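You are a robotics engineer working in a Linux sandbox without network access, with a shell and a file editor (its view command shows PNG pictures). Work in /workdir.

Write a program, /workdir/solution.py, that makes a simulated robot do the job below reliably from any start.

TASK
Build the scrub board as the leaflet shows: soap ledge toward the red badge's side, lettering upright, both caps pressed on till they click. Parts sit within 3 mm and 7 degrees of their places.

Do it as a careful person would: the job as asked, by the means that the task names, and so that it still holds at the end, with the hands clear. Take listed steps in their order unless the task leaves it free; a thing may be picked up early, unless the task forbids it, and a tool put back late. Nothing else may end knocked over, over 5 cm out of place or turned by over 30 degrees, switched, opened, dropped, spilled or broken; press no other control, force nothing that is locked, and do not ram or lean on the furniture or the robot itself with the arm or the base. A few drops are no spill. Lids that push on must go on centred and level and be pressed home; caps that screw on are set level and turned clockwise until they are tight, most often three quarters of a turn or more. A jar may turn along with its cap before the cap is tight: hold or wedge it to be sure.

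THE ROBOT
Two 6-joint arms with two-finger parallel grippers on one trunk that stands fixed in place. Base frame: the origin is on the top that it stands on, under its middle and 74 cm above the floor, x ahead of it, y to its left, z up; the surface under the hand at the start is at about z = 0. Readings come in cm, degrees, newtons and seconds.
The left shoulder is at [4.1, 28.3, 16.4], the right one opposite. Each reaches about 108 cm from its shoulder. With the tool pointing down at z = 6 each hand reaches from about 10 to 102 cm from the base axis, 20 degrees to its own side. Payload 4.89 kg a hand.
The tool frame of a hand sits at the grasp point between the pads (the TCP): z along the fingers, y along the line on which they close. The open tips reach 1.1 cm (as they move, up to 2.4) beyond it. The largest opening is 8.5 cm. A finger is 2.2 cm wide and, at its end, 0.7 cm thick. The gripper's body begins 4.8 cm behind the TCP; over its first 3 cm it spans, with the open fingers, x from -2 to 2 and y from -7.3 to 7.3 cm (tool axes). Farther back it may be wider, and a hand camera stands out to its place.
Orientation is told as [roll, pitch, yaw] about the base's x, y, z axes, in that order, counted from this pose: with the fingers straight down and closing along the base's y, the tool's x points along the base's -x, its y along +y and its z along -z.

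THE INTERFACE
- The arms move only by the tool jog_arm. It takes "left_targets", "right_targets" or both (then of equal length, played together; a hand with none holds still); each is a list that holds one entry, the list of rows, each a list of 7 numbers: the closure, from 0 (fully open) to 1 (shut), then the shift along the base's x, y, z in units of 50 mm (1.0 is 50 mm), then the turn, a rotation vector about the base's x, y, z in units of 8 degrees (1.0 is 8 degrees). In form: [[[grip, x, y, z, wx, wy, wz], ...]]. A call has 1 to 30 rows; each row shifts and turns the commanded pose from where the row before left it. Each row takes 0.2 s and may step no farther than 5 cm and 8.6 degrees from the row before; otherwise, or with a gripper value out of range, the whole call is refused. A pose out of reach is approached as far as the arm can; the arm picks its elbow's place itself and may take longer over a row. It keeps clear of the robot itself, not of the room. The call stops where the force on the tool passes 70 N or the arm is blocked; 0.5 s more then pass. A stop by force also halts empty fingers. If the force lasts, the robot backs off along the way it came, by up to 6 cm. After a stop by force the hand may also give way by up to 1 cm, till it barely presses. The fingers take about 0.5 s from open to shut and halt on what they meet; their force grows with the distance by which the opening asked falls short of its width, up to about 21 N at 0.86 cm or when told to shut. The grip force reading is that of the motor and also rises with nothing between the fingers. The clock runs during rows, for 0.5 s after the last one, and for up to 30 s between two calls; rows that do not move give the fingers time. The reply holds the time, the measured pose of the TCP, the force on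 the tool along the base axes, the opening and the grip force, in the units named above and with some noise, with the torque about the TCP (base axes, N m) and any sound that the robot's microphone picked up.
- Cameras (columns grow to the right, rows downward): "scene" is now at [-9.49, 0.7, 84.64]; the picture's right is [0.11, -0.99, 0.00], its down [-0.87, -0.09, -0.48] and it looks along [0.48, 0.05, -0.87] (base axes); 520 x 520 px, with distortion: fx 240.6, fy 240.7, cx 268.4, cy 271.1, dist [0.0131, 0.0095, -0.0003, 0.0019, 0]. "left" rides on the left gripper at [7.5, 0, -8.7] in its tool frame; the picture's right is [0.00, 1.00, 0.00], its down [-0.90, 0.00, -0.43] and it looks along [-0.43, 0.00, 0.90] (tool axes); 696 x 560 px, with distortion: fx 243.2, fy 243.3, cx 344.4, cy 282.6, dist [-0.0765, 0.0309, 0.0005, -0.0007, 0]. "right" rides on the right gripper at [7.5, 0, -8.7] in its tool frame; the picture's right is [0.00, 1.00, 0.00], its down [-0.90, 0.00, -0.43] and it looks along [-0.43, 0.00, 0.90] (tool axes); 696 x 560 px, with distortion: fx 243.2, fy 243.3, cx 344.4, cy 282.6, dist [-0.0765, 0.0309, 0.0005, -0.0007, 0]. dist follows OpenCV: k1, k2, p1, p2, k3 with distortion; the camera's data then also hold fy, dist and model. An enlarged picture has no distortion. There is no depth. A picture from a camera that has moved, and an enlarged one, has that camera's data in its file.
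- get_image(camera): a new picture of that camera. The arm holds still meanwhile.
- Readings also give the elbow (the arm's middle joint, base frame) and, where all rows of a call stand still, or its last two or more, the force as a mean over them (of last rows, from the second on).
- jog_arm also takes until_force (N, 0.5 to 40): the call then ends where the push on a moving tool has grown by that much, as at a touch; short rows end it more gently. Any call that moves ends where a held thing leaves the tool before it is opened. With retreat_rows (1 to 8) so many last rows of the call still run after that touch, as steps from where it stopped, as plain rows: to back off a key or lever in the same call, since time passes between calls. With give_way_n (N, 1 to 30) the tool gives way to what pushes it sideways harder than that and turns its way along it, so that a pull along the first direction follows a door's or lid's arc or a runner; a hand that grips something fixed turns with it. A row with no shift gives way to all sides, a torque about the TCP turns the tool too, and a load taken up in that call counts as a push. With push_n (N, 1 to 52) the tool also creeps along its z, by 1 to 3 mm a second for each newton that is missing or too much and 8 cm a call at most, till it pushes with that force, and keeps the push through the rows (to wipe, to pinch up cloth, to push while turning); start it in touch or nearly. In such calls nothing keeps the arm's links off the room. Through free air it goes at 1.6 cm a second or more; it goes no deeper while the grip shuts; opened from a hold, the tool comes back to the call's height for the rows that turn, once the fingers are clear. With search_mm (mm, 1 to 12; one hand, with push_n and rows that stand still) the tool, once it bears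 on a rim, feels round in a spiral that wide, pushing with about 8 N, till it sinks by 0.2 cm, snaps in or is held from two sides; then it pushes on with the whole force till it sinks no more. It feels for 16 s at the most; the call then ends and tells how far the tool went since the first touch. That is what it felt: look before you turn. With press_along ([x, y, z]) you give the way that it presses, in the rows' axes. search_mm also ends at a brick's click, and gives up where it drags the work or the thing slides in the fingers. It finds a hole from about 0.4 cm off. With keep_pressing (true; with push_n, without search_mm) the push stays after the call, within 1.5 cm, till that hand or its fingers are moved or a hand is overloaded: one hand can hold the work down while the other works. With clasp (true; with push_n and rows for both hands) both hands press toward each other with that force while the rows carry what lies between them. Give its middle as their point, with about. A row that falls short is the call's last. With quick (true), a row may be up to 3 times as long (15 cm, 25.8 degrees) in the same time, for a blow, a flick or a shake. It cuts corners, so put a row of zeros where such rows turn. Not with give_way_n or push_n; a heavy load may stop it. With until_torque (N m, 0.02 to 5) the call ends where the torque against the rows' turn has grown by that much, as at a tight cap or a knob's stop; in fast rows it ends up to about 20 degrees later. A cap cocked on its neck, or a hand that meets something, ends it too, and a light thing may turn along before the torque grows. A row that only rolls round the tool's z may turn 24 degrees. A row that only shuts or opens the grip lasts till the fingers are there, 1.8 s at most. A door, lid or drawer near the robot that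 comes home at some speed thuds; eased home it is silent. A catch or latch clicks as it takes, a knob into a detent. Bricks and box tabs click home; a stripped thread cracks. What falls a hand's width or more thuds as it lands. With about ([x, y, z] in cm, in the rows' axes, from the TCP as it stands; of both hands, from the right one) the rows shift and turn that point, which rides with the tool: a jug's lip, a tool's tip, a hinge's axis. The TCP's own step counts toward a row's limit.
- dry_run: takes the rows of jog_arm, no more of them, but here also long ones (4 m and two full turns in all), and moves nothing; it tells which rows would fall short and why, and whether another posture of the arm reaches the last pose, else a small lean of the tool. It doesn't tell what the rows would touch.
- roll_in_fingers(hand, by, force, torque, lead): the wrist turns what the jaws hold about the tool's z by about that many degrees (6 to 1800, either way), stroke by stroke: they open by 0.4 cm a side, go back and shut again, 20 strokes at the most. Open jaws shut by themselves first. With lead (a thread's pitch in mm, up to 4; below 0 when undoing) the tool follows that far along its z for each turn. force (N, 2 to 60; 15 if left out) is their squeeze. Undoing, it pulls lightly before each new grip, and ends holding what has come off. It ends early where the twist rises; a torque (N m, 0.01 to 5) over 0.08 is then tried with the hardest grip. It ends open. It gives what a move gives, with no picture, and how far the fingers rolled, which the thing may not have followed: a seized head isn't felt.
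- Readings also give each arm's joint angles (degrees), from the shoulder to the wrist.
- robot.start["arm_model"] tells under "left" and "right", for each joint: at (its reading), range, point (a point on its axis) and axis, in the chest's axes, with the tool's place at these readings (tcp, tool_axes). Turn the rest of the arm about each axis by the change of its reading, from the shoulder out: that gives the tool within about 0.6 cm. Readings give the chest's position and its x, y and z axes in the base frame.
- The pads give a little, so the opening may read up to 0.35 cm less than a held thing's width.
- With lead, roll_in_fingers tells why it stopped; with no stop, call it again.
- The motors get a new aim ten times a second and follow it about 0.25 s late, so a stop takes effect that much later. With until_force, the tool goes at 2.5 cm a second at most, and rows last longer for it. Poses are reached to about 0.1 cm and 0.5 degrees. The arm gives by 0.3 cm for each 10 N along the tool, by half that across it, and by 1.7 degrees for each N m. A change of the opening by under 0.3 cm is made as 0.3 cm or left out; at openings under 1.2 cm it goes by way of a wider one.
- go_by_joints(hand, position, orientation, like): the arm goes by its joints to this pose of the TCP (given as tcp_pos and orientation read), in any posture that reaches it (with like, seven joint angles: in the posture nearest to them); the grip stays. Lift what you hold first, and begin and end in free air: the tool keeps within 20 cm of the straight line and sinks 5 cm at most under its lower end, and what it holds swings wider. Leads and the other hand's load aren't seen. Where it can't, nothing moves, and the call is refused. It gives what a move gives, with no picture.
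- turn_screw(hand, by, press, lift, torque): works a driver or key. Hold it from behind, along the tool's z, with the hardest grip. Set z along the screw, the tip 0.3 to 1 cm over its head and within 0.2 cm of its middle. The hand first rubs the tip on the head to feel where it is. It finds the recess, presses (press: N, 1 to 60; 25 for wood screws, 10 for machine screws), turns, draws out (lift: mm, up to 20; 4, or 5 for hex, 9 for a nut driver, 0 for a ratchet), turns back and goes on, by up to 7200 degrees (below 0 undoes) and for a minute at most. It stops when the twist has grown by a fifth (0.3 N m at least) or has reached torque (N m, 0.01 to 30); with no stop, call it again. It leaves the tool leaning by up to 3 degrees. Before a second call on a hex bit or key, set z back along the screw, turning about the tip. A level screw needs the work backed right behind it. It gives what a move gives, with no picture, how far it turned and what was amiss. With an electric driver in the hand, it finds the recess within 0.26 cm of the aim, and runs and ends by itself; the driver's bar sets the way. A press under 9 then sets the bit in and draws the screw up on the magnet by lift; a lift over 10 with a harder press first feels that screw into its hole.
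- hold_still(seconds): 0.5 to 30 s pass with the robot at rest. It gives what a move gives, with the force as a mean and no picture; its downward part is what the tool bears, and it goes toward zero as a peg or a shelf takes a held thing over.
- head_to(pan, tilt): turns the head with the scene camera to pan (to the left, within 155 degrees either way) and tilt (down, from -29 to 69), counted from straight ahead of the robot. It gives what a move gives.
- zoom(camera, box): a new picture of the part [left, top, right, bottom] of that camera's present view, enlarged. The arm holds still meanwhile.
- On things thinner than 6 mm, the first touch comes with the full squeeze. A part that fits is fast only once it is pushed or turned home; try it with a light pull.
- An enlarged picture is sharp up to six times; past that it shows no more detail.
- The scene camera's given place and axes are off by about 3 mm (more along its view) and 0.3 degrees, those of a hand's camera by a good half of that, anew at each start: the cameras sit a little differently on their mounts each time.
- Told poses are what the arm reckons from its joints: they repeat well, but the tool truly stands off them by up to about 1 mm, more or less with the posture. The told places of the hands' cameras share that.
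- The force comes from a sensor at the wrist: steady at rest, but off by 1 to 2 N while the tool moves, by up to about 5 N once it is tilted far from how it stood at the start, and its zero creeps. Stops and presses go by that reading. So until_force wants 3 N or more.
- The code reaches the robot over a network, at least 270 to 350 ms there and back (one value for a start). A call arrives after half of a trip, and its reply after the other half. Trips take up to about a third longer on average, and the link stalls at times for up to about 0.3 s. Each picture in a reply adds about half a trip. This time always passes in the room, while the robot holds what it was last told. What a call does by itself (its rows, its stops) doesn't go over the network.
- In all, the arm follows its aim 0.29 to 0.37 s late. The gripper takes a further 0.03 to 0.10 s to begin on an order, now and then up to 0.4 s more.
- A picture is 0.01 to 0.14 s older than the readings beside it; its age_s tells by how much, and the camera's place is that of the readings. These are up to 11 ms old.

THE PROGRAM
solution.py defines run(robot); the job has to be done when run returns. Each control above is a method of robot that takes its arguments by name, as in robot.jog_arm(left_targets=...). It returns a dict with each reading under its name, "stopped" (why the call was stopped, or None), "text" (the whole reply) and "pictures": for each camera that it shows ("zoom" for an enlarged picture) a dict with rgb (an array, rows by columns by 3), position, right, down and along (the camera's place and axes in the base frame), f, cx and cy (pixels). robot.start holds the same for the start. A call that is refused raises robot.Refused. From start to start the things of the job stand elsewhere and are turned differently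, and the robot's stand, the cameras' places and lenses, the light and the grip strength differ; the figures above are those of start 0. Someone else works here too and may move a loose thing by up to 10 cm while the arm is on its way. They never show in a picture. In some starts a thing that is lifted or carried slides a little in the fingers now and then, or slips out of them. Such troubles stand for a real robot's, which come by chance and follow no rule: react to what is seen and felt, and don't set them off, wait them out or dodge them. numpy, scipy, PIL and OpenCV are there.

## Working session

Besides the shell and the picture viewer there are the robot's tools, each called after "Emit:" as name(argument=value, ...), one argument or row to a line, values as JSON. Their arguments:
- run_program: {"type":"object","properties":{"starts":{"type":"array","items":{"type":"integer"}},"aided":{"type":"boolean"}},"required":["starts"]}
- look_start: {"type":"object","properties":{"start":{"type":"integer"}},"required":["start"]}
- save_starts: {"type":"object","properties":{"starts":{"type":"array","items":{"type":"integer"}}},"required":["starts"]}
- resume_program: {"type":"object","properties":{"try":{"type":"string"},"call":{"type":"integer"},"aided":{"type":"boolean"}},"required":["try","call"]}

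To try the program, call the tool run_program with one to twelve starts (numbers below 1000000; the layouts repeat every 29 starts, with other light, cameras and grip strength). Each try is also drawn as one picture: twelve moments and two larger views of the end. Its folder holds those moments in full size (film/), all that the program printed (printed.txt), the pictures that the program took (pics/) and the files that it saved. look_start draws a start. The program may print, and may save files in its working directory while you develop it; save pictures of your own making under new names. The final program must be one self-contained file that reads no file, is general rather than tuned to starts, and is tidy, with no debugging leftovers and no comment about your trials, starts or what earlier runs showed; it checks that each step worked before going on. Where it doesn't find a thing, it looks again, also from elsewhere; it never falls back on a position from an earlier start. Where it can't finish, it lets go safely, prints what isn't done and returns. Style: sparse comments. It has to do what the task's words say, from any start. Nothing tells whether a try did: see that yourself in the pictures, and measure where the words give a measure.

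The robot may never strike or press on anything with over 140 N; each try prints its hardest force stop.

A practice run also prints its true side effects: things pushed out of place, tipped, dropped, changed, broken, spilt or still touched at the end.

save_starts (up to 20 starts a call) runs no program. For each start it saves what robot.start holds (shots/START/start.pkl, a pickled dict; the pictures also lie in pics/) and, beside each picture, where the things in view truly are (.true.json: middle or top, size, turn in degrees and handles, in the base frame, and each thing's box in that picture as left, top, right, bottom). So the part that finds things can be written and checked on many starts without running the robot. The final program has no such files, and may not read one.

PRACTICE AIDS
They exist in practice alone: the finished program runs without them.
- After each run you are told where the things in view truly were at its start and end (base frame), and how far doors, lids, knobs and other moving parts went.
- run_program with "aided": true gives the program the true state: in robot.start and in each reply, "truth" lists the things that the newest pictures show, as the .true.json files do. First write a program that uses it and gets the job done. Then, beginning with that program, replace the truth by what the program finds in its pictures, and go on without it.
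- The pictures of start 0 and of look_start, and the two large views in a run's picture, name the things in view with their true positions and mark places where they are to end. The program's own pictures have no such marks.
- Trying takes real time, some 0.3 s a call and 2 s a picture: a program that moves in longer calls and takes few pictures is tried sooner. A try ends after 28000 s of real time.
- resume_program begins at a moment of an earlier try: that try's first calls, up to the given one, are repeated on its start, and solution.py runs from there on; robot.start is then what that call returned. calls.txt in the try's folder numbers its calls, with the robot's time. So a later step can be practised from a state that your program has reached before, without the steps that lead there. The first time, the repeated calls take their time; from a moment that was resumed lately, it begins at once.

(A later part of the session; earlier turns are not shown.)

```bash
cd /workdir; cat src/c_vision.py src/d_find.py
```

```text
# ---------------------------------------------------------------- pictures

CAMERA_DOUBT = np.array([0.2, 0.2, 0.3, 0.2, 0.2, 0.2])


def nudge(change):
    return pose(change[:3], Rotation.from_rotvec(change[3:], degrees=True).as_matrix())


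class View:
    """A picture of a hand's camera, or one that is only planned, with the robot's parts that hide things in it."""

    def __init__(self, picture, told, arm, tool, blockers, spheres):
        self.rgb, self.told = np.asarray(picture['rgb']), told
        self.focal = np.array([picture['f'], picture.get('fy', picture['f'])])
        self.middle = np.array([picture['cx'], picture['cy']])
        self.lens = picture.get('dist', np.zeros(5))
        self.arm, self.tool, self.blockers, self.spheres = arm, tool, blockers, spheres
        self.correct()

    def soft(self):
        return cv2.GaussianBlur(self.rgb.astype(np.float32), (0, 0), 0.6)

    def correct(self):
        fix = nudge((self.arm.camera_fix.reshape(2, 3) @ self.tool[:3, :3].T).ravel())
        self.eye, self.axes = self.told[:3, 3] + fix[:3, 3], fix[:3, :3] @ self.told[:3, :3]

    def project(self, points):
        p = (points - self.eye) @ self.axes
        x, y = np.clip(p[:, :2] / np.maximum(p[:, 2:], 0.01), -3, 3).T
        k1, k2, p1, p2, k3 = self.lens
        r = np.minimum(x * x + y * y, 3.5)
        s = 1 + r * (k1 + r * (k2 + r * k3))
        return self.middle + self.focal * np.column_stack([x * s + 2 * p1 * x * y + p2 * (r + 2 * x * x),
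                                                           y * s + 2 * p2 * x * y + p1 * (r + 2 * y * y)])

    def sees(self, points, things=()):
        pixels = self.project(points)
        seen = ((pixels > 3) & (pixels < np.array(self.rgb.shape[1::-1]) - 4)).all(1)
        seen &= (points - self.eye) @ self.axes[:, 2] > 1
        for thing in (*self.blockers, *things):
            back = inv(thing.T)
            seen[seen] = ~hidden_by(apply(back, points[seen]), apply(back, self.eye), thing.shape.boxes, 0.03)
        rays, centres = points[seen] - self.eye, self.spheres[:, :3] - self.eye
        lengths = np.linalg.norm(rays, axis=1, keepdims=True)
        along = rays @ centres.T / lengths
        inside = (centres ** 2).sum(1) - along ** 2 < (self.spheres[:, 3] + 1) ** 2
        seen[seen] = ~((along > 0) & (along < lengths) & inside).any(1)
        return seen


def sample(image, pixels):
    maps = pixels.astype(np.float32).reshape(len(pixels), -1, 2)
    values = cv2.remap(image, maps, None, cv2.INTER_LINEAR, borderMode=cv2.BORDER_REPLICATE)
    return values.reshape(*pixels.shape[:-1], -1)


def visible_edges(thing, view, others):
    e, eye = thing.shape.edges, apply(inv(thing.T), view.eye)
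    rays = eye - e[:, :3]
    rays /= np.linalg.norm(rays, axis=1, keepdims=True)
    first, second = (rays * e[:, 6:9]).sum(1) > 0, (rays * e[:, 9:12]).sum(1) > 0
    e = e[((first != second) | (first & (e[:, 12] > 0))) & (np.abs((rays * e[:, 3:6]).sum(1)) < 0.97)]
    e = e[~hidden_by(e[:, :3], eye, thing.shape.solid, -0.02)]
    return e[view.sees(apply(thing.T, e[:, :3]), others)]


def edge_profiles(view, T, edges, reach, camera_reach=0.0):
    """For each edge point: how its pixel moves with the thing and with the camera, how far it may be off,
    and the picture's slope in steps of a pixel across the edge."""
    points = apply(T, edges[:, :3])
    pixels = view.project(points)
    along = view.project(points + 0.02 * edges[:, 3:6] @ T[:3, :3].T) - pixels
    along /= np.linalg.norm(along, axis=1, keepdims=True) + 1e-12
    across = along[:, ::-1] * (1, -1)
    moves = np.column_stack([((view.project(points + 0.01 * a) - pixels) * across).sum(1) * 100 for a in (X, Y, Z)])
    by_thing, by_camera = (np.hstack([moves @ axes, np.radians(np.cross(points - centre, moves) @ axes)])
                           for centre, axes in ((T[:3, 3], T[:3, :3]), (view.eye, -view.tool[:3, :3])))
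    spread = np.clip(np.linalg.norm(np.hstack([by_thing * reach, by_camera * camera_reach]), axis=1), 1.0, 25)
    n = math.ceil(2 * spread.max()) + 2
    spots = pixels[:, None] + np.arange(-n, n + 1)[:, None] * across[:, None]
    profile = sum(sample(view.soft, spots + k * along[:, None]) for k in (-1.2, 0, 1.2)) / 3
    profile /= profile.mean(1, keepdims=True) + 16
    return by_thing, by_camera, spread, np.linalg.norm(profile[:, 2:] - profile[:, :-2], axis=2) / 2


def peaks(slope):
    """The strength of each peak of the slopes, and its offset from their middle."""
    before, here, after = slope[:, :-2], slope[:, 1:-1], slope[:, 2:]
    strength = np.where((here >= before) & (here > after), here ** 2 / (here ** 2 + 0.035 ** 2), 0)
    fine = 0.5 * (before - after) / np.minimum(before - 2 * here + after, -1e-6) * (strength > 0)
    return strength, np.arange(here.shape[1]) - here.shape[1] // 2 + fine


def balance(edges):
    """Weights by which the few edges across a thing count as much as those along it."""
    along = np.abs(edges[:, 3]) > 0.9
    return np.where(along, 0.5 / (along.mean() + 0.1), 0.5 / (1.1 - along.mean()))


def search(thing, doubt, views, others):
    """Tries all shifts and turns within the doubt, two at a time, and keeps those that meet the most edges."""
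    tables = []
    for v in views:
        edges = visible_edges(thing, v, others)
        if len(edges) > 5:
            jacobian, _, spread, slope = edge_profiles(v, thing.T, edges, doubt)
            width = 2 * math.ceil(np.median(spread) / 5) + 1
            near = cv2.dilate(np.float32(peaks(slope)[0]), np.ones((1, width - 2 or 1)))
            near = cv2.GaussianBlur(near, (0, 0), width / 4, sigmaY=0.01)
            tables.append((jacobian * doubt, near * balance(edges)[:, None]))
    best, steps = np.zeros(6), grid(*[np.linspace(-2, 2, 17)] * 2, [0])[:, :2]
    for pair in ((1, 5), (0, 2), (1, 3), (2, 4), (1, 5), (0, 4)):
        tries = np.tile(best, (len(steps), 1))
        tries[:, pair] = steps
        votes = -0.004 * (tries ** 2).sum(1) * sum(len(j) for j, _ in tables)
        for jacobian, near in tables:
            columns = np.clip(np.rint(jacobian @ tries.T).astype(int) + near.shape[1] // 2, 0, near.shape[1] - 1)
            votes += np.take_along_axis(near, columns, 1).sum(0)
        best = tries[votes.argmax()]
    thing.T = thing.T @ nudge(best * doubt)


def adjust(things, doubts, views, others=(), arms=(), shares=(1, 0.7, 0.5, 0.35, 0.2, 0.1, 0.05, 0)):
    """Moves the things, and the cameras of these arms, till the edges lie on those in the views.
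    A doubt tells how far off a thing may be, along and about its own axes."""
    doubt = np.array(list(doubts) + [CAMERA_DOUBT] * len(arms), float)
    change = np.array([np.zeros(6)] * len(things) + [arm.camera_fix for arm in arms])
    starts = [t.T for t in things]
    for k, share in enumerate(shares):
        if k % 3 == 0:
            seen = [(i, v, visible_edges(t, v, [o for o in (*others, *things) if o is not t and o.kind != 'board']))
                    for i, t in enumerate(things) for v in views]
        rows = []
        for i, v, e in seen:
            if len(e) > 5:
                by_thing, by_camera, spread, slope = edge_profiles(v, things[i].T, e, share * doubt[i],
                                                                   share * CAMERA_DOUBT * (v.arm in arms))
                strength, offset = peaks(slope)
                best = np.arange(len(e)), (strength * np.exp(-0.5 * (offset / spread[:, None]) ** 2)).argmax(1)
                jacobian = np.zeros((len(e), *doubt.shape))
                jacobian[:, i] = by_thing
                if v.arm in arms:
                    jacobian[:, len(things) + arms.index(v.arm)] = by_camera
                rows.append((np.full(len(e), i), balance(e), jacobian.reshape(len(e), -1), spread, offset[best],
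                             strength[best]))
        if not rows:
            return
        owner, worth, jacobian, spread, offset, strength = map(np.concatenate, zip(*rows))
        rest = offset
        for tight in (1, 0.6, 0.4):
            weighted = jacobian.T * strength / ((tight * spread) ** 2 + rest ** 2) / 4
            step = np.linalg.solve(weighted @ jacobian + np.diag(doubt.ravel() ** -2),
                                   weighted @ offset - (change / doubt ** 2).ravel())
            rest = offset - jacobian @ step
        change += step.reshape(-1, 6)
        for t, start, c in zip(things, starts, change):
            t.T = start @ nudge(c)
        for arm, c in zip(arms, change[len(things):]):
            arm.camera_fix = c.copy()
        for v in views if arms else ():
            v.correct()
    for i, t in enumerate(things):
        agreement = (worth * strength * np.exp(-0.5 * (rest / 0.9) ** 2))[owner == i]
        t.score = float(agreement.sum() / (worth[owner == i].sum() + 5))


def fit(guess, doubt, views, others=()):
    thing, doubt = guess.at(guess.T), np.array(doubt, float)
    search(thing, doubt, views, others)
    adjust([thing], [doubt], views, others, shares=(0.3, 0.2, 0.12, 0.06, 0))
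    return thing


# ---------------------------------------------------------------- finding things

SURE = 0.62
CELL = 0.25
MAP_X, MAP_Y = np.arange(-6, 72, CELL), np.arange(-54, 62, CELL)
MAP = grid(MAP_X, MAP_Y, [0]).reshape(len(MAP_X), len(MAP_Y), 3)


def ramp(values, low, high):
    return np.clip((values - low) / (high - low), 0, 1)


def table_colour(views):
    points = MAP[::6, ::6].reshape(-1, 3)
    return np.median(np.vstack([sample(v.soft, v.project(points[v.sees(points)])) for v in views]), 0)


def tints(view, points):
    """Red over green, green over blue and brightness, as logarithms and against the grey table."""
    pixels = view.project(points.reshape(-1, 3)).reshape(*points.shape[:-1], 2)
    r, g, b = np.moveaxis(np.log(sample(view.soft, pixels) + 4) - np.log(view.arm.grey + 4), -1, 0)
    return r - g, g - b, g


COLOURS = {
    'board': lambda rg, gb, light: ramp(rg + gb, 0.2, 0.35),
    'dark': lambda rg, gb, light: ramp(rg + gb, 0.25, 0.1) * ramp(rg + gb, -0.4, -0.2) * ramp(light, 0.0, -0.4),
    'white': lambda rg, gb, light: ramp(abs(rg + gb), 0.2, 0.1) * ramp(light, -0.7, 0.4),
    'zinc': lambda rg, gb, light: ramp(gb, 0.25, 0.08) * ramp(rg, 0.2, 0.08) * ramp(rg + gb, -0.4, -0.2),
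    'panel': lambda rg, gb, light: ramp(gb, 0.21, 0.13) * ramp(rg + gb, -0.2, -0.05) * ramp(light, -0.7, -0.3),
    'wood': lambda rg, gb, light: ramp(rg - gb, 0.0, 0.07) * ramp(rg + gb, 0.15, 0.3) * ramp(rg - gb, 0.45, 0.3),
    'ledge': lambda rg, gb, light: ramp(rg + gb, -0.2, -0.45),
    'rail': lambda rg, gb, light: ramp(gb, -0.16, -0.1) * ramp(rg, 0.2, 0.12) * ramp(light, -0.4, 0.0),
    'table': lambda rg, gb, light: ramp(abs(rg) + abs(gb), 0.2, 0.1) * ramp(abs(light + 0.1), 0.8, 0.6),
    'cap': lambda rg, gb, light: ramp(rg - gb, 0.25, 0.45),
}


def floor_height(board, points):
    local = np.abs(apply(inv(board.T), points))
    return BOARD_TOP * ((local[..., 0] < 32) & (local[..., 1] < 13.5))


class Chart:
    """The views laid over each other on a surface of the given heights."""

    def __init__(self, views, heights, others=()):
        self.layers = []
        points = MAP + np.multiply.outer(heights, Z)
        for v in views:
            coarse = points[2::4, 2::4]
            rays = v.eye - coarse
            seen = v.sees(coarse.reshape(-1, 3), others).reshape(coarse.shape[:2])
            weight = cv2.erode(np.uint8(seen), np.ones((2, 2))) * rays[..., 2] ** 3 / np.linalg.norm(rays, axis=2) ** 5
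            weight = cv2.resize(weight, MAP.shape[1::-1], interpolation=cv2.INTER_NEAREST)
            tint = tints(v, points)
            levels = np.uint8(np.clip(np.dstack(tint) * (200, 200, 80) + 128, 0, 255))
            odd = levels - cv2.medianBlur(levels, 37).astype(np.float32)
            self.layers.append((weight, tint, ramp(np.linalg.norm(odd, axis=2), 4, 16), ramp(odd[..., 2], 2, 12)))
        self.total = sum(layer[0] for layer in self.layers) + 1e-9

    def evidence(self, colour):
        """Where the colour is. Greys count where they stand out, and the rail's pale wood where it is brighter."""
        return np.float32(sum(weight * COLOURS[colour](*tint) * dict(dark=odd, zinc=odd, panel=odd, rail=brighter).get(colour, 1)
                              for weight, tint, odd, brighter in self.layers) / self.total)


def best_places(evidence, inside, around, yaws, count):
    """Where the evidence fills the patches inside, but none of those around: (score, x, y, yaw), best first."""
    def mean_over(image, b):
        size, centre = np.maximum(np.rint(np.ptp(b, axis=0) / CELL), 1).astype(int), np.rint(b.mean(0) / CELL).astype(int)
        return np.roll(cv2.blur(image, (size[1], size[0])), -centre[:2], (0, 1))

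    side, scores = int(np.hypot(*evidence.shape)), []
    for yaw in yaws:
        warp = cv2.getRotationMatrix2D((evidence.shape[1] / 2, evidence.shape[0] / 2), -float(yaw), 1)
        warp[:, 2] += (side - np.array(evidence.shape[::-1])) / 2
        image = cv2.warpAffine(evidence, warp, (side, side))
        fill = sum(mean_over(image, b) for b in inside) / len(inside)
        rims = [mean_over(image, b) for b in around]
        score = fill - (functools.reduce(np.maximum, rims) + sum(rims) / len(rims)) / 2
        scores.append(cv2.warpAffine(score, warp, evidence.shape[::-1], flags=cv2.WARP_INVERSE_MAP | cv2.INTER_LINEAR))
    best, which, places = np.max(scores, 0), np.argmax(scores, 0), []
    tops = np.argwhere((best >= cv2.dilate(best, np.ones((7, 7)))) & (best > 0.08))
    for i, j in sorted(tops, key=lambda p: -best[tuple(p)]):
        x, y = MAP_X[i], MAP_Y[j]
        if all(box_distance(apply(inv(flat(a, b, 0, c)), [[x, y, 0]]), np.array(inside)) > 0.5 for _, a, b, c in places):
            places.append((best[i, j], x, y, yaws[which[i, j]]))
        if len(places) == count:
            break
    return places


def rim(x, y, ends, sides):
    return ([patch(s * x, s * (x + ends), -y, y) for s in (-1, 1)]
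            + [patch(-x, x, s * y, s * (y + sides)) for s in (-1, 1)])


def patch(x0, x1, y0, y1):
    return box(x0, x1, y0, y1, -9, 9)


def colour_share(colour, points, views, others=()):
    """How much of what is seen at these points has the colour."""
    seen = [(v, points[v.sees(points, others)]) for v in views]
    values = [COLOURS[colour](*tints(v, p)) for v, p in seen if len(p)]
    return float(np.concatenate(values).mean()) if values else 0.0


def best_of(things):
    return max(things, key=lambda t: t.score, default=None)


def find_board(views):
    places = best_places(Chart(views, BOARD_TOP).evidence('board'), [patch(-32, 32, -13.5, 13.5)],
                         rim(32, 13.5, 3, 3), np.arange(-135, -45, 2), 1)
    return best_of(fit(Thing('board', flat(x, y, 0, yaw)), (0.5, 0.5, 0.01, 0.01, 0.01, 1), views)
                   for _, x, y, yaw in places)


def find_frame(shape, views, board):
    """Finds the frame by its dark feet. Which side has the badge is left open."""
    feet = [patch(s * 7.2, s * 10.4, -6.2, 6.2) for s in (-1, 1)]
    around = rim(10.6, 6.4, 1.5, 1.5) + [patch(-7, 7, -6.2, 6.2)]
    chart = Chart(views, floor_height(board, MAP) + 1.0)
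    fits = []
    for _, x, y, yaw in best_places(chart.evidence('dark'), feet, around, np.arange(0, 180, 3), 4):
        T = flat(x, y, 0, yaw)
        a, b = floor_height(board, apply(T, [[-8.8, 0, 0], [8.8, 0, 0]]))
        T = at_height(T, (a + b) / 2) @ turn(Y, math.degrees((a - b) / 17.6))
        first = fit(Thing('frame', T, shape), (0.4, 0.4, 0.15, 0.7, 0.7, 2.5), views)
        fits.append(fit(first, (0.2, 0.2, 0.1, 0.7, 0.7, 1), views))
    return best_of(fits)


def find_leaflet(views, board):
    evidence = Chart(views, 0.0).evidence('white')
    evidence[board.gap(MAP.reshape(-1, 3)).reshape(evidence.shape) < 1] = np.percentile(evidence, 70)
    around = [patch(-21, 0, -1.2, 0), patch(0, 21, -1.2, 0), patch(-26, -22, 0, 2), patch(22, 26, 0, 2)]
    places = best_places(evidence, [patch(-21, 21, 0, 2)], around, np.arange(-120, -60, 2), 5)
    first = [fit(Thing('leaflet', flat(x, y, 0.45, yaw) @ turn(X, -30)), (1.5, 0.5, 0.1, 0.4, 0.1, 1.5), views)
             for _, x, y, yaw in places]
    return best_of(fit(t, (0.4, 0.2, 0.2, 0.5, 0.1, 0.5), views) for t in first)


def resting(kind, x, y, yaw, roll, board):
    """A long part as it comes to rest at this place, perhaps over the board's edge."""
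    skin = apply(turn(X, roll), SHAPES[kind].skin)
    middle = (skin.min(0) + skin.max(0)) / 2
    skin = skin[skin[:, 2] < skin[:, 2].min() + 0.01] - middle
    lows = grid(np.linspace(skin[:, 0].min(), skin[:, 0].max(), 33), np.linspace(-1, 1, 5) * np.ptp(skin[:, 1]) / 2, [0])
    floor = floor_height(board, apply(flat(x, y, 0, yaw), lows))
    slopes = grid(np.linspace(-0.12, 0.12, 25), np.linspace(-0.4, 0.4, 21), [0])
    heights = (floor - slopes @ lows.T).max(1)
    k = np.argmin(heights + 0.02 * np.abs(slopes).sum(1))
    lean = pose(axes=axes_from(Z - slopes[k], X))
    return Thing(kind, flat(x, y, heights[k], yaw) @ lean @ shift(0, -middle[1], -middle[2] - skin[0, 2]) @ turn(X, roll))


# For each way that a long part can lie: its width and half height on the chart, and its rolls about its length.
LIES = {
    'zinc': [(1.8, 1.1, (0, 90))],
    'wood': [(1.8, 1.1, (0, 90))],
    'ledge': [(3.6, 1.1, (0, 180, 90, -90))],
    'panel': [(2.2, 2.6, (0,)), (4.4, 1.1, (90,))],
    'rail': [(3.0, 1.1, (0, 90))],
}


def body_points(thing):
    reach = max(thing.shape.bounds[1, 0] - 1.5, 0.4)
    return thing.place + np.outer(np.linspace(-reach, reach, 15), thing.T[:3, 0])


def nearest_views(views, place, others, count=4):
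    points = np.array(place) + grid([-3, 0, 3], [-3, 0, 3], [0])
    worth = [v.sees(points, others).sum() * v.focal[0] / np.linalg.norm(v.eye - place) ** 2 for v in views]
    return [views[i] for i in np.argsort(worth)[::-1][:count] if worth[i] > 0]


def fit_bar(kind, x, y, yaw, rolls, views, board, others, thorough=False):
    """The best fit of a long part near this place: at rest on the table or board, or else leaning on something."""
    tries = []
    for roll, flip in itertools.product(rolls, (0, 180) if kind == 'ledge' else (0,)):
        free = fit(resting(kind, x, y, yaw + flip, roll, board), (0.7, 0.35, 0.35, 4, 1, 2), views, others)
        free = fit(free, (0.25, 0.15, 0.2, 5, 1, 0.7), views, others)
        free.score -= 0.04
        still = resting(kind, *free.place[:2], heading(free.T), roll, board)
        tries += [free, fit(still, (0.2, 0.15, 0.08, 0.3, 0.2, 0.5), views, others)]
    thing = best_of(tries)
    for tilt in (-14, -9, -5, 5, 9, 14) if thorough and thing.score < SURE else ():
        leaning = shift(z=thing.shape.bounds[1, 0] * math.sin(math.radians(abs(tilt)))) @ at_height(thing.T, thing.T[2, 3] - 0.3)
        leaning[:3, :3] = turn(unit(np.cross(Z, thing.T[:3, 0])), tilt)[:3, :3] @ leaning[:3, :3]
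        tries.append(fit(fit(thing.at(leaning), (0.7, 0.5, 0.5, 6, 2, 2), views, others), (0.25, 0.15, 0.2, 5, 1, 0.7), views, others))
        tries[-1].score -= 0.06
    thing = best_of(tries)
    thing.score *= ramp(colour_share(kind, body_points(thing), views, others), 0.1, 0.5)
    return thing


def find_bars(kind, count, views, board, others, charts):
    """Likely places of the long parts of one kind, best first."""
    half, places, found = SHAPES[kind].bounds[1, 0], [], []
    for width, height, rolls in LIES[kind]:
        evidence = charts(height).evidence(kind) * free_cells(others)
        inside = [patch(-half + 0.3, half - 0.3, -width / 2, width / 2)]
        around = rim(half + 0.4, width / 2 + 0.3, 3, 1)
        places += [(*p, rolls) for p in best_places(evidence, inside, around, np.arange(0, 180, 4), count + 7)]
    for _, x, y, yaw, rolls in sorted(places, reverse=True):
        if sum(t.score > SURE for t in distinct(found)) < count:
            found.append(fit_bar(kind, x, y, yaw, rolls, nearest_views(views, (x, y, 1), others), board, others))
    return [t for t in distinct(found) if t.score > 0.25]


def free_cells(things):
    coarse = MAP[1::2, 1::2].reshape(-1, 3) + 1.5 * Z
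    free = np.min([t.gap(coarse) for t in things], 0).reshape(len(MAP_X) // 2, -1) > 0.7
    return np.kron(free, np.ones((2, 2), 'f'))


def distinct(things):
    things = sorted(things, key=lambda t: -t.score)
    return [t for i, t in enumerate(things) if all(o.gap(body_points(t)).mean() > 0.7 for o in things[:i])]


def find_caps(views, others, charts):
    """Red spots of a cap's size, best first."""
    evidence = charts(1.1).evidence('cap') * free_cells(others)
    caps = []
    for score, x, y, _ in best_places(evidence, [patch(-0.8, 0.8, -0.8, 0.8)], rim(1.8, 1.8, 1, 1), [0], 4):
        caps.append(Thing('cap', shift(x, y, 1.5)))
        caps[-1].score = score
    return [t for t in distinct(caps) if t.score > 0.25]


def wrong_end(cap, views, others):
    """From 0 to 1, how much the views show a dark hole in this cap's top, or none in its open end."""
    def redness(view, points):
        red_over_green, _, green = tints(view, apply(cap.T, points))
        return red_over_green + green

    wrong = [0.0]
    for view, end in itertools.product(views, (-1, 1)):
        middle = grid([-0.15, 0.15], [-0.15, 0.15], [1.05 * end])
        if angle(end * cap.T[:3, 2], view.eye - cap.place) < 70 and view.sees(apply(cap.T, middle), others).all():
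            body = np.percentile(redness(view, grid(*[np.linspace(-0.7, 0.7, 5)] * 3)), 70)
            dark = ramp(body - redness(view, middle).mean(), 0.25, 0.6)
            wrong.append(dark if end > 0 else 1 - dark)
    return max(wrong)


def fit_cap(place, views, board, others):
    """The best fit of a cap near this place: upright, on its side, on its bevel or upside down."""
    nearby = place + grid(*[np.linspace(-2, 2, 21)] * 2, np.linspace(-1, 1, 11))
    seen = [v.sees(nearby, others) for v in views]
    red = np.prod([np.where(s, COLOURS['cap'](*tints(v, nearby)), 1) for v, s in zip(views, seen)], 0) * np.any(seen, 0)
    if red.sum() < 100:
        return Thing('cap', pose(place))
    middle, tries = red @ nearby / red.sum(), []
    for tilt, yaw in [(0, 0), (180, 0), *itertools.product((30, 90, 140), range(0, 360, 45))]:
        thing = Thing('cap', flat(*middle, yaw) @ turn(Y, tilt))
        adjust([thing], [(0.25, 0.25, 0.25, 12, 12, 0.01)], views, others)
        rim_points = apply(thing.T, thing.shape.edges[:, :3])
        afloat = (rim_points[:, 2] - floor_height(board, rim_points)).min()
        thing.score -= max(-0.7 * afloat, 0.3 * min(afloat, 0.4)) + 0.25 * wrong_end(thing, views, others)
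        tries.append(thing)
    return best_of(tries)


def lettering_up(panel, views, others):
    """Above 0 where the lettering reads upright along the panel's z, below 0 where it is upside down."""
    blanks = np.vstack([grid([-0.4, -0.3, -0.2, 0.93, 1.03, 1.13], [-0.66], np.linspace(-0.4, 0.4, 7)),
                        grid([-2.55, -2.43, -2.3, -1.75, -1.63, -1.5], [-0.66], np.linspace(-0.15, 0.4, 7))])
    total = 0.0
    for view, face in itertools.product(views, (panel.T, panel.T @ turn(Z, 180))):
        clear, inked = apply(face, blanks), apply(face @ turn(Y, 180), blanks)
        seen = view.sees(clear, [panel, *others]) & view.sees(inked, [panel, *others])
        if seen.any():
            total += (tints(view, clear[seen])[2] - tints(view, inked[seen])[2]).sum() / len(blanks)
    return total


def shows_seated(view, frame, kind, seat):
    """Whether the view shows the top of such a part at this seat, by its edges and its colour."""
    shape = SHAPES[kind]
    if kind == 'cap':
        seen = fit(Thing(kind, frame.T @ shift(*seat)), (0.15, 0.15, 0.15, 2, 2, 0.01), [view], [frame])
    else:
        upper = shape.edges[(abs(shape.edges[:, 3]) > 0.9) & (shape.edges[:, 2] > 0.3)]
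        seen = Thing(kind, frame.T @ shift(*seat), Shape(marks=[upper], filling=shape.solid))
        seen = fit(seen, (0.01, 0.05, 0.07, 1, 0.2, 0.2), [view], [frame])
    top = apply(seen.T, grid(np.linspace(-0.7, 0.7, 13), [0], [1]) * shape.bounds[1])
    coloured = kind in ('panel', 'rail') or colour_share(kind, top, [view], [frame]) > 0.5
    return coloured and seen.score > 0.45
```

```bash
cd /workdir; cat src/e_room.py src/z_dev.py; cat lg.sh ev.sh build.sh
```

```text
# ---------------------------------------------------------------- planning

Grasp = collections.namedtuple('Grasp', 'T width cost skew firm', defaults=(0, True))
Pick = collections.namedtuple('Pick', 'arm grasp opening cost drag', defaults=(None,))
BACK_OFF = shift(z=-6)
SKIM = shift(z=1.2)
PITCHES = (0, 10, -10, 20, -20, 30, -30, 42, -42)
CLEARANCES = ((0, 0.7, 2.0), (3, 0.25, 1.3), (8, 0.05, 0.9))  # cost, margin round the hand, play in the fingers
ENTRY_GAP = 0.7
LONGEST_SLIDE = 9.6
SELF_MARGIN = 4.3
TABLE = Thing('table', pose(), Shape(envelope=[box(-60, 140, -140, 140, -20, 0)]))
MAST = [box(-14, 9, -3, 3, 6.5, 12.5), box(-6.5, 6.5, -4.5, 4.5, 0, 10), box(-4.5, 4.5, -6.5, 6.5, 0, 10),
        box(-20, 3, -3, 3, 0, 25), box(-20, -1, -3, 3, 25, 70)]
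WALL, SHELF, LAUNDRY = box(36.5, 99, -99, 99, 0, 99), box(5, 99, -99, 99, 66.5, 99), box(-22, 99, 50, 99, 0, 16)


def fixtures(x, y):
    """What to keep off: the robot's mast, and the furniture round a parts board at this place."""
    return Thing('fixtures', pose(), Shape(envelope=[*MAST, *(b + (x, y, 0) for b in (WALL, SHELF, LAUNDRY))]))


def sphere_gap(a, b):
    return (np.linalg.norm(a[:, None, :3] - b[:, :3], axis=2) - a[:, None, 3] - b[:, 3]).min()


def lean(T):
    return angle(T[:3, 2], -Z)


def cap_grasps():
    for yaw, pitch in itertools.product(range(0, 360, 15), range(-180, 180, 15)):
        tilt = math.radians(min(abs(pitch), 180 - abs(pitch), 45))
        depth = min(0.55, (0.9 - 1.1 * math.sin(tilt)) / math.cos(tilt))
        for lift, aside in itertools.product((0, 0.5) if depth > 0.2 else (0,), (0, 0.55, -0.55)):
            T = turn(Z, yaw) @ turn(Y, pitch) @ DOWN @ shift(aside, 0, depth - lift - tip_reach(2.2))
            yield Grasp(T, 2.2, abs(pitch) / 10 + 4 * lift + 6 * abs(aside))
    for yaw, flip, depth in itertools.product(range(0, 360, 15), (90, -90), (0.5, 0.05)):
        yield Grasp(turn(Z, yaw) @ turn(X, flip) @ shift(z=depth - tip_reach(2.1)), 2.1, 14 - depth)


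def bar_grasps(kind):
    for roll, yaw in itertools.product((0, 90, 180, -90), (0, 180)):
        side = turn(X, roll) @ turn(Z, yaw)
        corners = apply(inv(side), Thing(kind, pose()).corners)
        (end, y0, z0), (_, y1, z1) = corners.min(0), corners.max(0)
        offsets = (2.3, 3, 1.6, 0, -2.3, -3, 4.5, -4.5) if roll % 180 == 0 else (-3, 3, -4.5, 4.5, 0)
        lifts = (1.5, 2.6) if z1 - z0 > 3 else (0.45, 1.1, 1.47) if z1 - z0 > 1.95 else (0.32, 0.7, 0.85)
        for (rank, offset), (high, lift), pitch, skew in itertools.product(
                enumerate((*offsets, end + 2, -end - 2, end + 1.1, -end - 1.1)), enumerate(lifts), PITCHES, (0, 12, -12)):
            tips = shift(offset, (y0 + y1) / 2, z0 + lift + 1.1 * math.sin(math.radians(abs(pitch))))
            T = side @ tips @ turn(Y, pitch) @ DOWN @ shift(z=-tip_reach(y1 - y0))
            if high < 2 or abs(pitch) < 15:
                yield Grasp(T, y1 - y0, rank / 2 + 2.5 * high + abs(pitch) / 7 + abs(skew) / 3, skew, abs(offset) < 4 and high < 2)


@functools.cache
def grasps_of(kind):
    """The ways to hold a part, as tool poses in the part's frame, the handiest first.
    Only a firm grasp, near the middle, keeps the part from swinging down."""
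    return sorted(cap_grasps() if kind == 'cap' else bar_grasps(kind), key=lambda g: g.cost)


def handy_grasps(part):
    """The best few of the firm grasps from above; a cap's lean toward its top."""
    reach = 49 if part.kind == 'cap' else 33
    grasps = [g for g in grasps_of(part.kind) if g.firm and not g.skew and lean(part.T @ g.T) < reach
              and abs((part.T @ g.T)[2, 1]) < 0.3]
    return [g for g in grasps[:24] if part.kind != 'cap' or g.cost < grasps[0].cost + 1]


def grasp_pose(part, grasp):
    """Where the tool closes. With a skew, the pads roll the part into line."""
    return part.T @ turn(X, grasp.skew) @ grasp.T


def same_looks(kind):
    """The turns that leave a part as it was."""
    if kind == 'cap':
        return [turn(Z, a) for a in range(0, 360, 30)]
    return [pose(), turn(Z, 180), turn(X, 180), turn(Y, 180)][:{'ledge': 1, 'panel': 2}.get(kind, 4)]


def entry_height(kind, seat):
    """How far above its seat a part is just clear of the frame."""
    top = DOWEL_TOP if kind in ('rail', 'cap') else POST_TOP
    return top + ENTRY_GAP - seat[2] - SHAPES[kind].bounds[0, 2]


class Room:
    """What is known of the things on the table, and the free ways between them."""

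    def __init__(self, start):
        self.arms = [Arm(name, start) for name in ('left', 'right')]
        self.fixtures = fixtures(32, 3)
        self.board = self.frame = self.leaflet = self.bare = None
        self.loose = []

    def other(self, arm):
        return self.arms[arm is self.arms[0]]

    def things(self, but=None):
        return [t for t in (self.frame, self.leaflet, *self.loose) if t and t is not but]

    def hand(self, T, opening):
        return Thing('hand', T, hand_shape(round(opening, 1)))

    def view(self, arm, T, picture=None, rival=None):
        other, links = self.other(arm), arm.links(T)
        blockers = [Thing('hand', T, Shape(envelope=hand_boxes(arm.opening)[:-1])),
                    self.hand(*(rival or (other.tool, other.opening))), self.fixtures]
        spheres = np.vstack([(arm.spheres if links is None else links)[:WRIST.start],
                             other.links(rival[0]) if rival else other.spheres])
        told = T @ arm.mount if picture is None else camera_pose(picture)
        return View(picture or arm.picture, told, arm, T, blockers, spheres)

    def is_free(self, arm, T, opening, margin=0.8, but=None, load=None, rival=None):
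        """Whether the arm fits at this pose. The other arm is at the rival's pose and opening, or where it is now."""
        other, links = self.other(arm), arm.links(T)
        rival_links = other.spheres if rival is None else other.links(rival[0])
        if links is None or rival_links is None:
            return False
        if min(sphere_gap(links[WRIST], links[UPPER_ARM]), sphere_gap(links[MOVING], rival_links)) < SELF_MARGIN:
            return False
        hand, spheres = self.hand(T, opening), np.vstack([rival_links, links[UPPER_ARM]])
        if not hand.is_clear_of(spheres[:, :3], spheres[:, 3] + SELF_MARGIN - 0.4):
            return False
        points, centres, radii = apply(T, hand.shape.skin), links[MOVING, :3], links[MOVING, 3]
        if not all(t.is_clear_of(points, 0.08) and t.is_clear_of(centres, radii + 1) for t in (TABLE, self.board) if t):
            return False
        things = [*self.things(but), self.fixtures, self.hand(*(rival or (other.tool, other.opening)))]
        if not all(t.is_clear_of(points, margin) and t.is_clear_of(centres, radii + margin + 0.5) for t in things):
            return False
        load = load and load.at(T @ load.T)
        return not load or (load.is_clear_of(spheres[:, :3], spheres[:, 3] - 1.5)
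                            and all(t.is_clear_of(apply(load.T, load.shape.skin), -0.2) for t in things))

    def climb(self, arm, T, opening, **checks):
        """A free straight way from this pose to the height of travel."""
        for direction in (Z, -T[:3, 2], *(Z + 0.4 * d for d in (X, Y, -Y, -X)), Z + 0.7 * X):
            top = shift(*direction * (TRAVEL_Z - T[2, 3]) / max(direction[2], 0.3)) @ T
            path = straight(T, top, 2.5)
            if all(self.is_free(arm, P, opening, **checks) for P in path):
                return path
        return None

    def way(self, arm, goal, opening, but=None):
        """A free way for the arm and its load to the goal: straight if it is near, else over the things."""
        start, checks = arm.aim, dict(margin=0.25, but=but, load=arm.held)
        path = straight(start, goal, 2.5)
        if len(path) < 7 and all(self.is_free(arm, P, opening, **checks) for P in path):
            return path
        up = self.climb(arm, start, opening, **checks) or straight(start, at_height(start, max(start[2, 3] * bool(arm.held), TRAVEL_Z)), 2.5)
        down = self.climb(arm, goal, opening, **checks)
        if down is None:
            return None
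        levels = [upright_tool(*T[:3, 3], heading(T @ DOWN)) for T in (up[-1], down[-1])]
        for stops in ([], levels, [arm.home], [upright_tool(45, 15 * arm.side, TRAVEL_Z)]):
            stops = [up[-1], *stops, down[-1]]
            legs = [arm.route(A, B) for A, B in zip(stops, stops[1:])]
            if None not in legs and all(self.is_free(arm, P, opening, **checks) for leg in legs for P in leg):
                return (up if distance(start, up[-1]) > 0.3 else []) + sum(legs, []) + down[-2::-1] + [goal]
        return None

    def parked(self, arm):
        return self.other(arm).home, FULL_OPENING

    def viewpoint(self, arms, points, eye, but=None, yaw=None, rivals=None):
        """The arm and tool pose with the best sight of the points from about this eye.
        The other arm is parked, or else moves between the rivals' poses."""
        options, steps = [], [-12, -6, 0, 6, 12] if rivals else [-6, 0, 6]
        for arm, a, step in itertools.product(arms, range(0, 360, 45), grid(steps, steps, [0])):
            T = upright_tool(0, 0, TRAVEL_Z, a + (yaw or 0))
            T[:2, 3] += (eye + step - (T @ arm.mount)[:3, 3])[:2]
            if arm.links(T) is not None:
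                turning = abs(arm.twist(T) - (arm.twist(arm.aim) or 0)) if yaw is None else 8 * min(a, 360 - a)
                options.append((0.012 * np.linalg.norm(step) + turning / 1200 + 0.15 * (arm is not arms[0]), arm, T))
        best = (-9, None, None)
        for cost, arm, T in sorted(options, key=lambda o: o[0]):
            others = rivals or [self.parked(arm)]
            if 1 - cost > best[0] and all(self.is_free(arm, T, FULL_OPENING, rival=rival) for rival in others):
                sight = self.view(arm, T, rival=others[0]).sees(points, self.things(but)).mean()
                if sight - cost > best[0] and (not rivals or self.way(arm, T, arm.opening)):
                    best = sight - cost, arm, T
        return best[1:]

    def lookout(self, holder, T, seat):
        """Where the other hand sees a part that the holder has over its seat, and stays out of the holder's way."""
        arm, load = self.other(holder), holder.held.at(T @ holder.held.T)
        points = np.vstack([load.corners, apply(self.frame.T, grid([-9, 9], [-1.3, 1.3], [21, 24]))])
        eye = load.place + 28 * unit((arm.base - load.place) * (1, 1, 0))
        depth = min(entry_height(load.kind, seat), 12)
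        rivals = [(shift(*step) @ T, holder.opening) for step in (0 * Z, -depth * Z, 2 * unit(eye - load.place))]
        return self.viewpoint([arm], points, eye, self.frame, rivals=[r for r in rivals if holder.links(r[0]) is not None])[1]

    def seating(self, arm, kind, grip, width, seat, margin=0.15):
        """The part's pose in the frame when seated with this grip, and how far above it the hand has to let go."""
        def is_free(T, height):
            P = shift(*self.frame.T[:3, 2] * height) @ T
            return self.is_free(arm, P, width + 1.6, margin, rival=self.parked(arm))

        options, top = [], entry_height(kind, seat) + 1
        slide = min(LONGEST_SLIDE, top - 3.5) if kind in ('zinc', 'wood') else 0
        for look in same_looks(kind):
            T = self.frame.T @ shift(*seat) @ look @ grip
            if lean(T) < 44 and arm.links(T) is not None:
                options.append((abs(arm.twist(T)), shift(*seat) @ look, T))
        for _, seated, T in sorted(options, key=lambda o: o[0]):
            if all(is_free(T, height) for height in np.arange(slide, top + 1, 1.0)):
                return seated, min(itertools.takewhile(lambda h: is_free(T, h), np.linspace(slide, 0, 33)))
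        return None

    def way_in(self, arm, seated):
        """Dips one end of a slanted part in its groove, shifts it home and levels it, so that the other end fits."""
        flush = shift(z=entry_height(arm.held.kind, seated[:3, 3]) - ENTRY_GAP) @ seated @ inv(arm.held.T)
        for end in np.array([-1, 1]) * (1 if flush[0, 3] > 0 else -1):
            corner = shift(8 * end, 0, POST_TOP)
            stops = [self.frame.T @ shift(out * end, 0, -depth) @ corner @ turn(Y, slant * end) @ inv(corner) @ flush
                     for out, depth, slant in ((-0.25, -ENTRY_GAP, 5), (-0.25, 0.7, 5), (0.08, 0.7, 5), (0.12, 0.9, 0), (0, 1.2, 0))]
            if all(self.is_free(arm, T, arm.opening, 0.1) for T in stops):
                break
        return stops

    def reaches(self, arm, part, grasp, opening, margin):
        T, checks = grasp_pose(part, grasp), dict(margin=margin, but=part, rival=self.parked(arm))
        return (all(self.is_free(arm, P, opening, **checks) for P in (T, *straight(T, T @ BACK_OFF, 2)))
                and self.climb(arm, T @ BACK_OFF, opening, **checks) is not None)

    def lifts(self, pick, part):
        return self.climb(pick.arm, grasp_pose(part, pick.grasp), pick.grasp.width, margin=0.05, but=part,
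                          load=part.at(inv(pick.grasp.T)), rival=self.parked(pick.arm)) is not None

    def picks(self, part, grasps, clearances=CLEARANCES, wanted=lambda grasp: True):
        """Those of the grasps that an arm can reach: the roomy ones first, then the tight ones."""
        options = []
        for arm, grasp in itertools.product(self.arms, grasps):
            T = grasp_pose(part, grasp)
            level = 0.15 if part.kind == 'cap' else abs((part.T @ grasp.T)[2, 1]) if grasp.skew else 0.6
            if lean(T) < 49 and abs(T[2, 1]) < level and arm.wrist(T[:3, 3], T[:3, 2]):
                options.append((grasp.cost + abs(arm.twist(T)) / 200 + 0.6 * (arm.side * part.place[1] < 0), arm, grasp))
        options.sort(key=lambda o: o[0])
        for (extra, margin, play), (cost, arm, grasp) in itertools.product(clearances, options):
            if wanted(grasp) and self.reaches(arm, part, grasp, grasp.width + play, margin):
                yield Pick(arm, grasp, grasp.width + play, cost + extra)

    def is_handy(self, part, grasps):
        return any(self.lifts(pick, part) for pick in self.picks(part, grasps, CLEARANCES[:1]))

    def plan_pick(self, part, seat=None):
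        """How to pick a part up: if there is one, with a grasp by which it can go straight to its seat."""
        def suits(grasp):
            return seat and min(lean(look @ grasp.T) for look in same_looks(part.kind)[:4]) < 36

        detour = None
        for pick in self.picks(part, [g for g in grasps_of(part.kind) if g.firm], wanted=lambda g: not detour or suits(g)):
            if self.lifts(pick, part):
                if not seat or suits(pick.grasp) and self.seating(pick.arm, part.kind, pick.grasp.T, pick.grasp.width, seat, 0.35):
                    return pick
                detour = detour or pick._replace(cost=pick.cost + 30)
        return detour

    def plan_drag(self, part):
        """How to drag a part, just off the ground, to a place where it can be picked up."""
        picks = list(itertools.islice(self.picks(part, grasps_of(part.kind)), 12))
        moves = sorted(grid(range(-12, 13, 3), range(-12, 13, 3), (0, 25, -25, 50, -50)), key=lambda m: math.hypot(*m / (1, 1, 6)))
        rest, handy = copy.copy(self), handy_grasps(part)
        rest.loose = [t for t in self.loose if t is not part]
        for x, y, yaw in moves[1:] if picks else ():
            drag = shift(x, y) @ shift(*part.place) @ turn(Z, yaw) @ shift(*-part.place)
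            moved = part.at(drag @ part.T)
            if not all(t.is_clear_of(apply(moved.T, part.shape.skin), 2.5) for t in (*rest.things(), self.fixtures)):
                continue
            pick = next((p for p in picks if self.drags(p, part, drag)), None)
            moved.T = shift(z=BOARD_TOP + 0.1 - min(moved.corners[:, 2].min(), BOARD_TOP)) @ moved.T
            if pick and rest.is_handy(moved, handy):
                return pick._replace(drag=drag)
        return None

    def drags(self, pick, part, drag):
        T = SKIM @ grasp_pose(part, pick.grasp)
        checks = dict(margin=0.05, but=part, rival=self.parked(pick.arm), load=part.at(inv(T) @ shift(z=0.2) @ part.T))
        return (self.is_free(pick.arm, drag @ T, pick.grasp.width + 1.6, **checks)
                and all(self.is_free(pick.arm, P, pick.grasp.width, **checks) for P in straight(T, drag @ T, 1.0, 5.0)))

    def plan_handover(self, giver, seat):
        """Where the giver holds out its part, and the grasp with which the other hand takes it at right angles."""
        taker, held = self.other(giver), giver.held
        grip = inv(held.T)
        grasps = [g for g in grasps_of(held.kind) if not g.skew and abs(g.T[0, 2]) < 0.01 and abs(angle(g.T[:3, 2], grip[:3, 2]) - 90) < 25
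                  and 5 < abs(g.T[0, 3] - grip[0, 3]) < 8]
        direct = [g for g in grasps if self.seating(taker, held.kind, g.T, g.width, seat, 0.35)]
        places = sorted(grid(range(22, 50, 5), range(-24, 25, 6), (14, 22, 30, 36)), key=lambda p: p[2] + abs(p[1]) / 4)
        for grasp, place, yaw in itertools.product((direct or grasps)[:4], places, (0, 25, -25)):
            both = pose(axes=axes_from(grip[:3, 2] + grasp.T[:3, 2], grip[:3, 2] - grasp.T[:3, 2]))
            P = flat(*place, yaw - 90 * giver.side) @ turn(X, 180) @ inv(both)
            given, taken, opening = P @ grip, P @ grasp.T, grasp.width + 2
            if (all(self.is_free(giver, T, giver.opening + 1.6, 0.5, rival=(taken, grasp.width)) for T in (given, given @ BACK_OFF))
                    and all(self.is_free(taker, T, opening, 0.5, rival=(given, giver.opening)) for T in (taken, taken @ BACK_OFF))
                    and self.is_free(giver, given, giver.opening, 2, load=held, rival=self.parked(giver))
                    and self.climb(giver, given @ BACK_OFF, giver.opening + 1.6, rival=(taken, grasp.width), margin=0.3)
                    and self.climb(taker, taken @ BACK_OFF, opening, rival=(given, giver.opening), margin=0.3)
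                    and self.way(giver, given, giver.opening)):
                return given, grasp
        return None

    def plan_set_down(self, arm):
        """The tool pose that sets the held part on a free spot from which it can be picked up well.
        A cap is set down more upright than it was."""
        held, grip = arm.held, inv(arm.held.T)
        if held.kind == 'cap':
            pitch = angle(grip[:3, 2], -Z)
            tilt = max(pitch - 45, 0) if pitch < 68 else max(pitch - 45, 90) if pitch < 155 else 180
            rest = turn(grip[:3, 1] * np.sign(np.cross(grip[:3, 2], -Z) @ grip[:3, 1] + 1e-9), tilt)
        else:
            rest = min((turn(X, roll) for roll in (0, 90, 180, -90)), key=lambda R: lean(R @ grip))
        low = min(apply(rest, held.shape.edges[:, :3])[:, 2].min(),
                  apply(rest @ grip, self.hand(grip, arm.opening).shape.skin)[:, 2].min() + 0.1)
        things, handy = [*self.things(), self.fixtures], handy_grasps(held.at(rest))
        spots = grid(np.arange(14, 62, 3), np.arange(-38, 46, 3), [0])
        spots[:, 2] = floor_height(self.board, spots) - low
        remote = np.linalg.norm(spots - (36, 24 * arm.side, 0), axis=1) + 12 * (floor_height(self.board, spots) == 0)
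        gaps = np.min([t.gap(spots) for t in things], 0)
        for room, k, yaw in itertools.product((9, 5, 2.5), np.argsort(remote), (0, 90, 180, 270, 45, 135, 225, 315)):
            if gaps[k] > room:
                part = held.at(flat(*spots[k], heading(self.board.T) + yaw) @ rest)
                T, skin = part.T @ grip, apply(part.T, held.shape.skin)
                if (self.is_bare(part) and all(t.is_clear_of(skin, room) for t in things)
                        and self.is_free(arm, shift(z=0.3) @ T, arm.opening + 1.6)
                        and self.is_handy(part, handy) and self.way(arm, shift(z=2) @ T, arm.opening)):
                    return T
        return None

    def is_bare(self, part):
        """Whether the part would stand wholly on the flat of the board, or wholly on table that was seen to be empty."""
        ground = apply(part.T, part.shape.skin) * (1, 1, 0)
        ground = np.vstack([ground + step for step in grid([-1, 1], [-1, 1], [0])])
        heights = floor_height(self.board, ground)
        if heights.any():
            return heights.all() and self.board.is_clear_of(ground + 1.5 * Z, 0.3)
        cells = np.rint((ground - MAP[0, 0])[:, :2] / CELL).astype(int)
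        return self.bare[tuple(np.clip(cells, 0, np.array(self.bare.shape) - 1).T)].all()


# DEV
import pickle, time, traceback
MOST_SETBACKS = 7
LOG = []
LINES = []
_print = print
def note(*a):
    LINES.append(' '.join(map(str, a)))
    if not KEEP: open('log.txt', 'a').write(LINES[-1] + '\n')
def print(*a, **k):
    note(*a); _print(*a, **k)
def show(T): return '(%.2f %.2f %.2f|%.1f %.1f %.1f)' % (*T[:3, 3], *Rotation.from_matrix(T[:3, :3]).as_euler('ZYX', degrees=True))
def brief(v):
    if isinstance(v, Thing): return '%s %.2f %s' % (v.kind, v.score, show(v.T))
    if isinstance(v, Pick): return brief(tuple(v))
    if isinstance(v, Arm): return v.name
    if isinstance(v, Grasp): return 'G[%s w%.1f c%.1f]' % (show(v.T), v.width, v.cost)
    if isinstance(v, View): return 'view%d' % getattr(v, 'n', -1)
    if isinstance(v, np.ndarray): return show(v) if v.shape == (4, 4) else str(v.round(2)) if v.size < 7 else '..'
    if isinstance(v, (tuple, list)): return '[' + ', '.join(map(brief, v)) + ']'
    if isinstance(v, float): return '%.2f' % v
    return str(v)
def traced(cls, name, after=None):
    f = getattr(cls, name)
    def g(self, *a, **k):
        r = f(self, *a, **k)
        note('  #%d %s %s -> %s %s' % (len(LOG), name, brief(a), brief(r), after(self, *a) if after else ''))
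        return r
    setattr(cls, name, g)
for n in ('inspect', 'plan_drag', 'put_aside', 'plan_handover', 'plan_set_down', 'lower', 'lookout', 'press_cap', 'hand_over'):
    traced(Builder, n)
_fit = fit
FITS = []
def fit(*a, **k):
    t = _fit(*a, **k); FITS.append(t); del FITS[:-4]; return t
_ss = shows_seated
def shows_seated(view, frame, kind, seat):
    r = _ss(view, frame, kind, seat)
    note('  #%d seated? %s %s F %s -> %s' % (len(LOG), brief(view), brief(FITS[-1]), brief(FITS[-2])[6:], r))
    return r
traced(Builder, 'take', lambda s, arm, *a: 'open %.2f last %.2f' % (arm.opening, FITS[-2].score))
_ch = Builder.check_hold
def check_hold(self, arm, views):
    _ch(self, arm, views)
    if views: note('  #%d hold %s %s F %s' % (len(LOG), brief(views), brief(arm.held), brief(self.frame)[6:]))
Builder.check_hold = check_hold
traced(Builder, 'study_frame', lambda s, *a: brief(s.frame) + brief([a.camera_fix for a in s.arms]))
traced(Builder, 'survey', lambda s: '\n      ' + '\n      '.join(brief(t) for t in [s.board] + s.things()))
VIEWS = []
KEEP = False
import warnings; warnings.filterwarnings('ignore', 'Gimbal')
_look = Builder.look
def look(self, *a):
    v = _look(self, *a); v.n = len(VIEWS); VIEWS.append(v if KEEP else None); return v
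Builder.look = look
class Recorder:
    def __init__(self, robot): self.robot, self.start, self.Refused = robot, robot.start, robot.Refused; self.keep('start', {}, robot.start)
    def keep(self, name, k, r):
        LOG.append((name, k, dict(r, pictures={c: {a: b for a, b in p.items() if a != 'rgb'} for c, p in r.get('pictures', {}).items()})))
    def __getattr__(self, name):
        def f(**k):
            r = getattr(self.robot, name)(**k); self.keep(name, k, r)
            notes = [l for l in r['text'].split('\n') if l.startswith(('heard', 'note')) or 'reach' in l or 'would meet' in l]
            if r['stopped'] or notes:
                h = 'left' if 'left_targets' in k else 'right'
                note('  #%d t=%.0f %s | %s | z %.2f F %s' % (len(LOG) - 1, r['time_s'], (r['stopped'] or '').replace('the force on the tool changed by as much as was asked','force').split(';')[0], notes, r[h + '_tcp_pos'][2], r[h + '_contact_force']))
            return r
        return f
_run = run
def run(robot):
    t0 = time.process_time()
    try: _run(Recorder(robot))
    except Exception as e:
        if type(e).__name__ == 'EndOfTape': raise
        print(traceback.format_exc())
    finally:
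        pickle.dump(LOG, open('log.pkl', 'wb'))
        import resource
        print('cpu %.0f' % (time.process_time() - t0), 'MB', resource.getrusage(0).ru_maxrss >> 10)
#!/bin/sh
# lg.sh start [from] [to] : compact log
d=$(ls -d /workdir/runs/*_start$1 | tail -1)
sed -n "${2:-1},${3:-9999}p" $d/log.txt | sed -E 's/ypr //g; s/ +/ /g; s/\[ /[/g; s/ \]/]/g; s/-> None //; s/view//g; s/left hand out of reach, approached as far as the arm can//' | cut -c1-${W:-200}
#!/bin/sh
# ev.sh start [before] [after]: log lines round each setback
d=$(ls -d /workdir/runs/*_start$1 | tail -1)
grep -v -E "^      |lookout" $d/log.txt | grep -B${2:-4} -A${3:-0} -E "^(Step|At the end|Trace)" | sed -E 's/ +/ /g; s/\[ /[/g; s/ \]/]/g; s/-> None //; s/view//g; s/stopped in //; s/\| \[\] //; s/([0-9])\.0([ |)])/\1\2/g; s/-0([ |)])/0\1/g; s/; the commanded.*//' | cut -c1-${W:-170}
#!/bin/sh
cd /workdir
if [ "$1" = final ]; then cat src/[a-x]_*.py > solution.py; else cat src/[a-z]_*.py > solution.py; fi
python3 -m py_compile solution.py && wc -l solution.py
```

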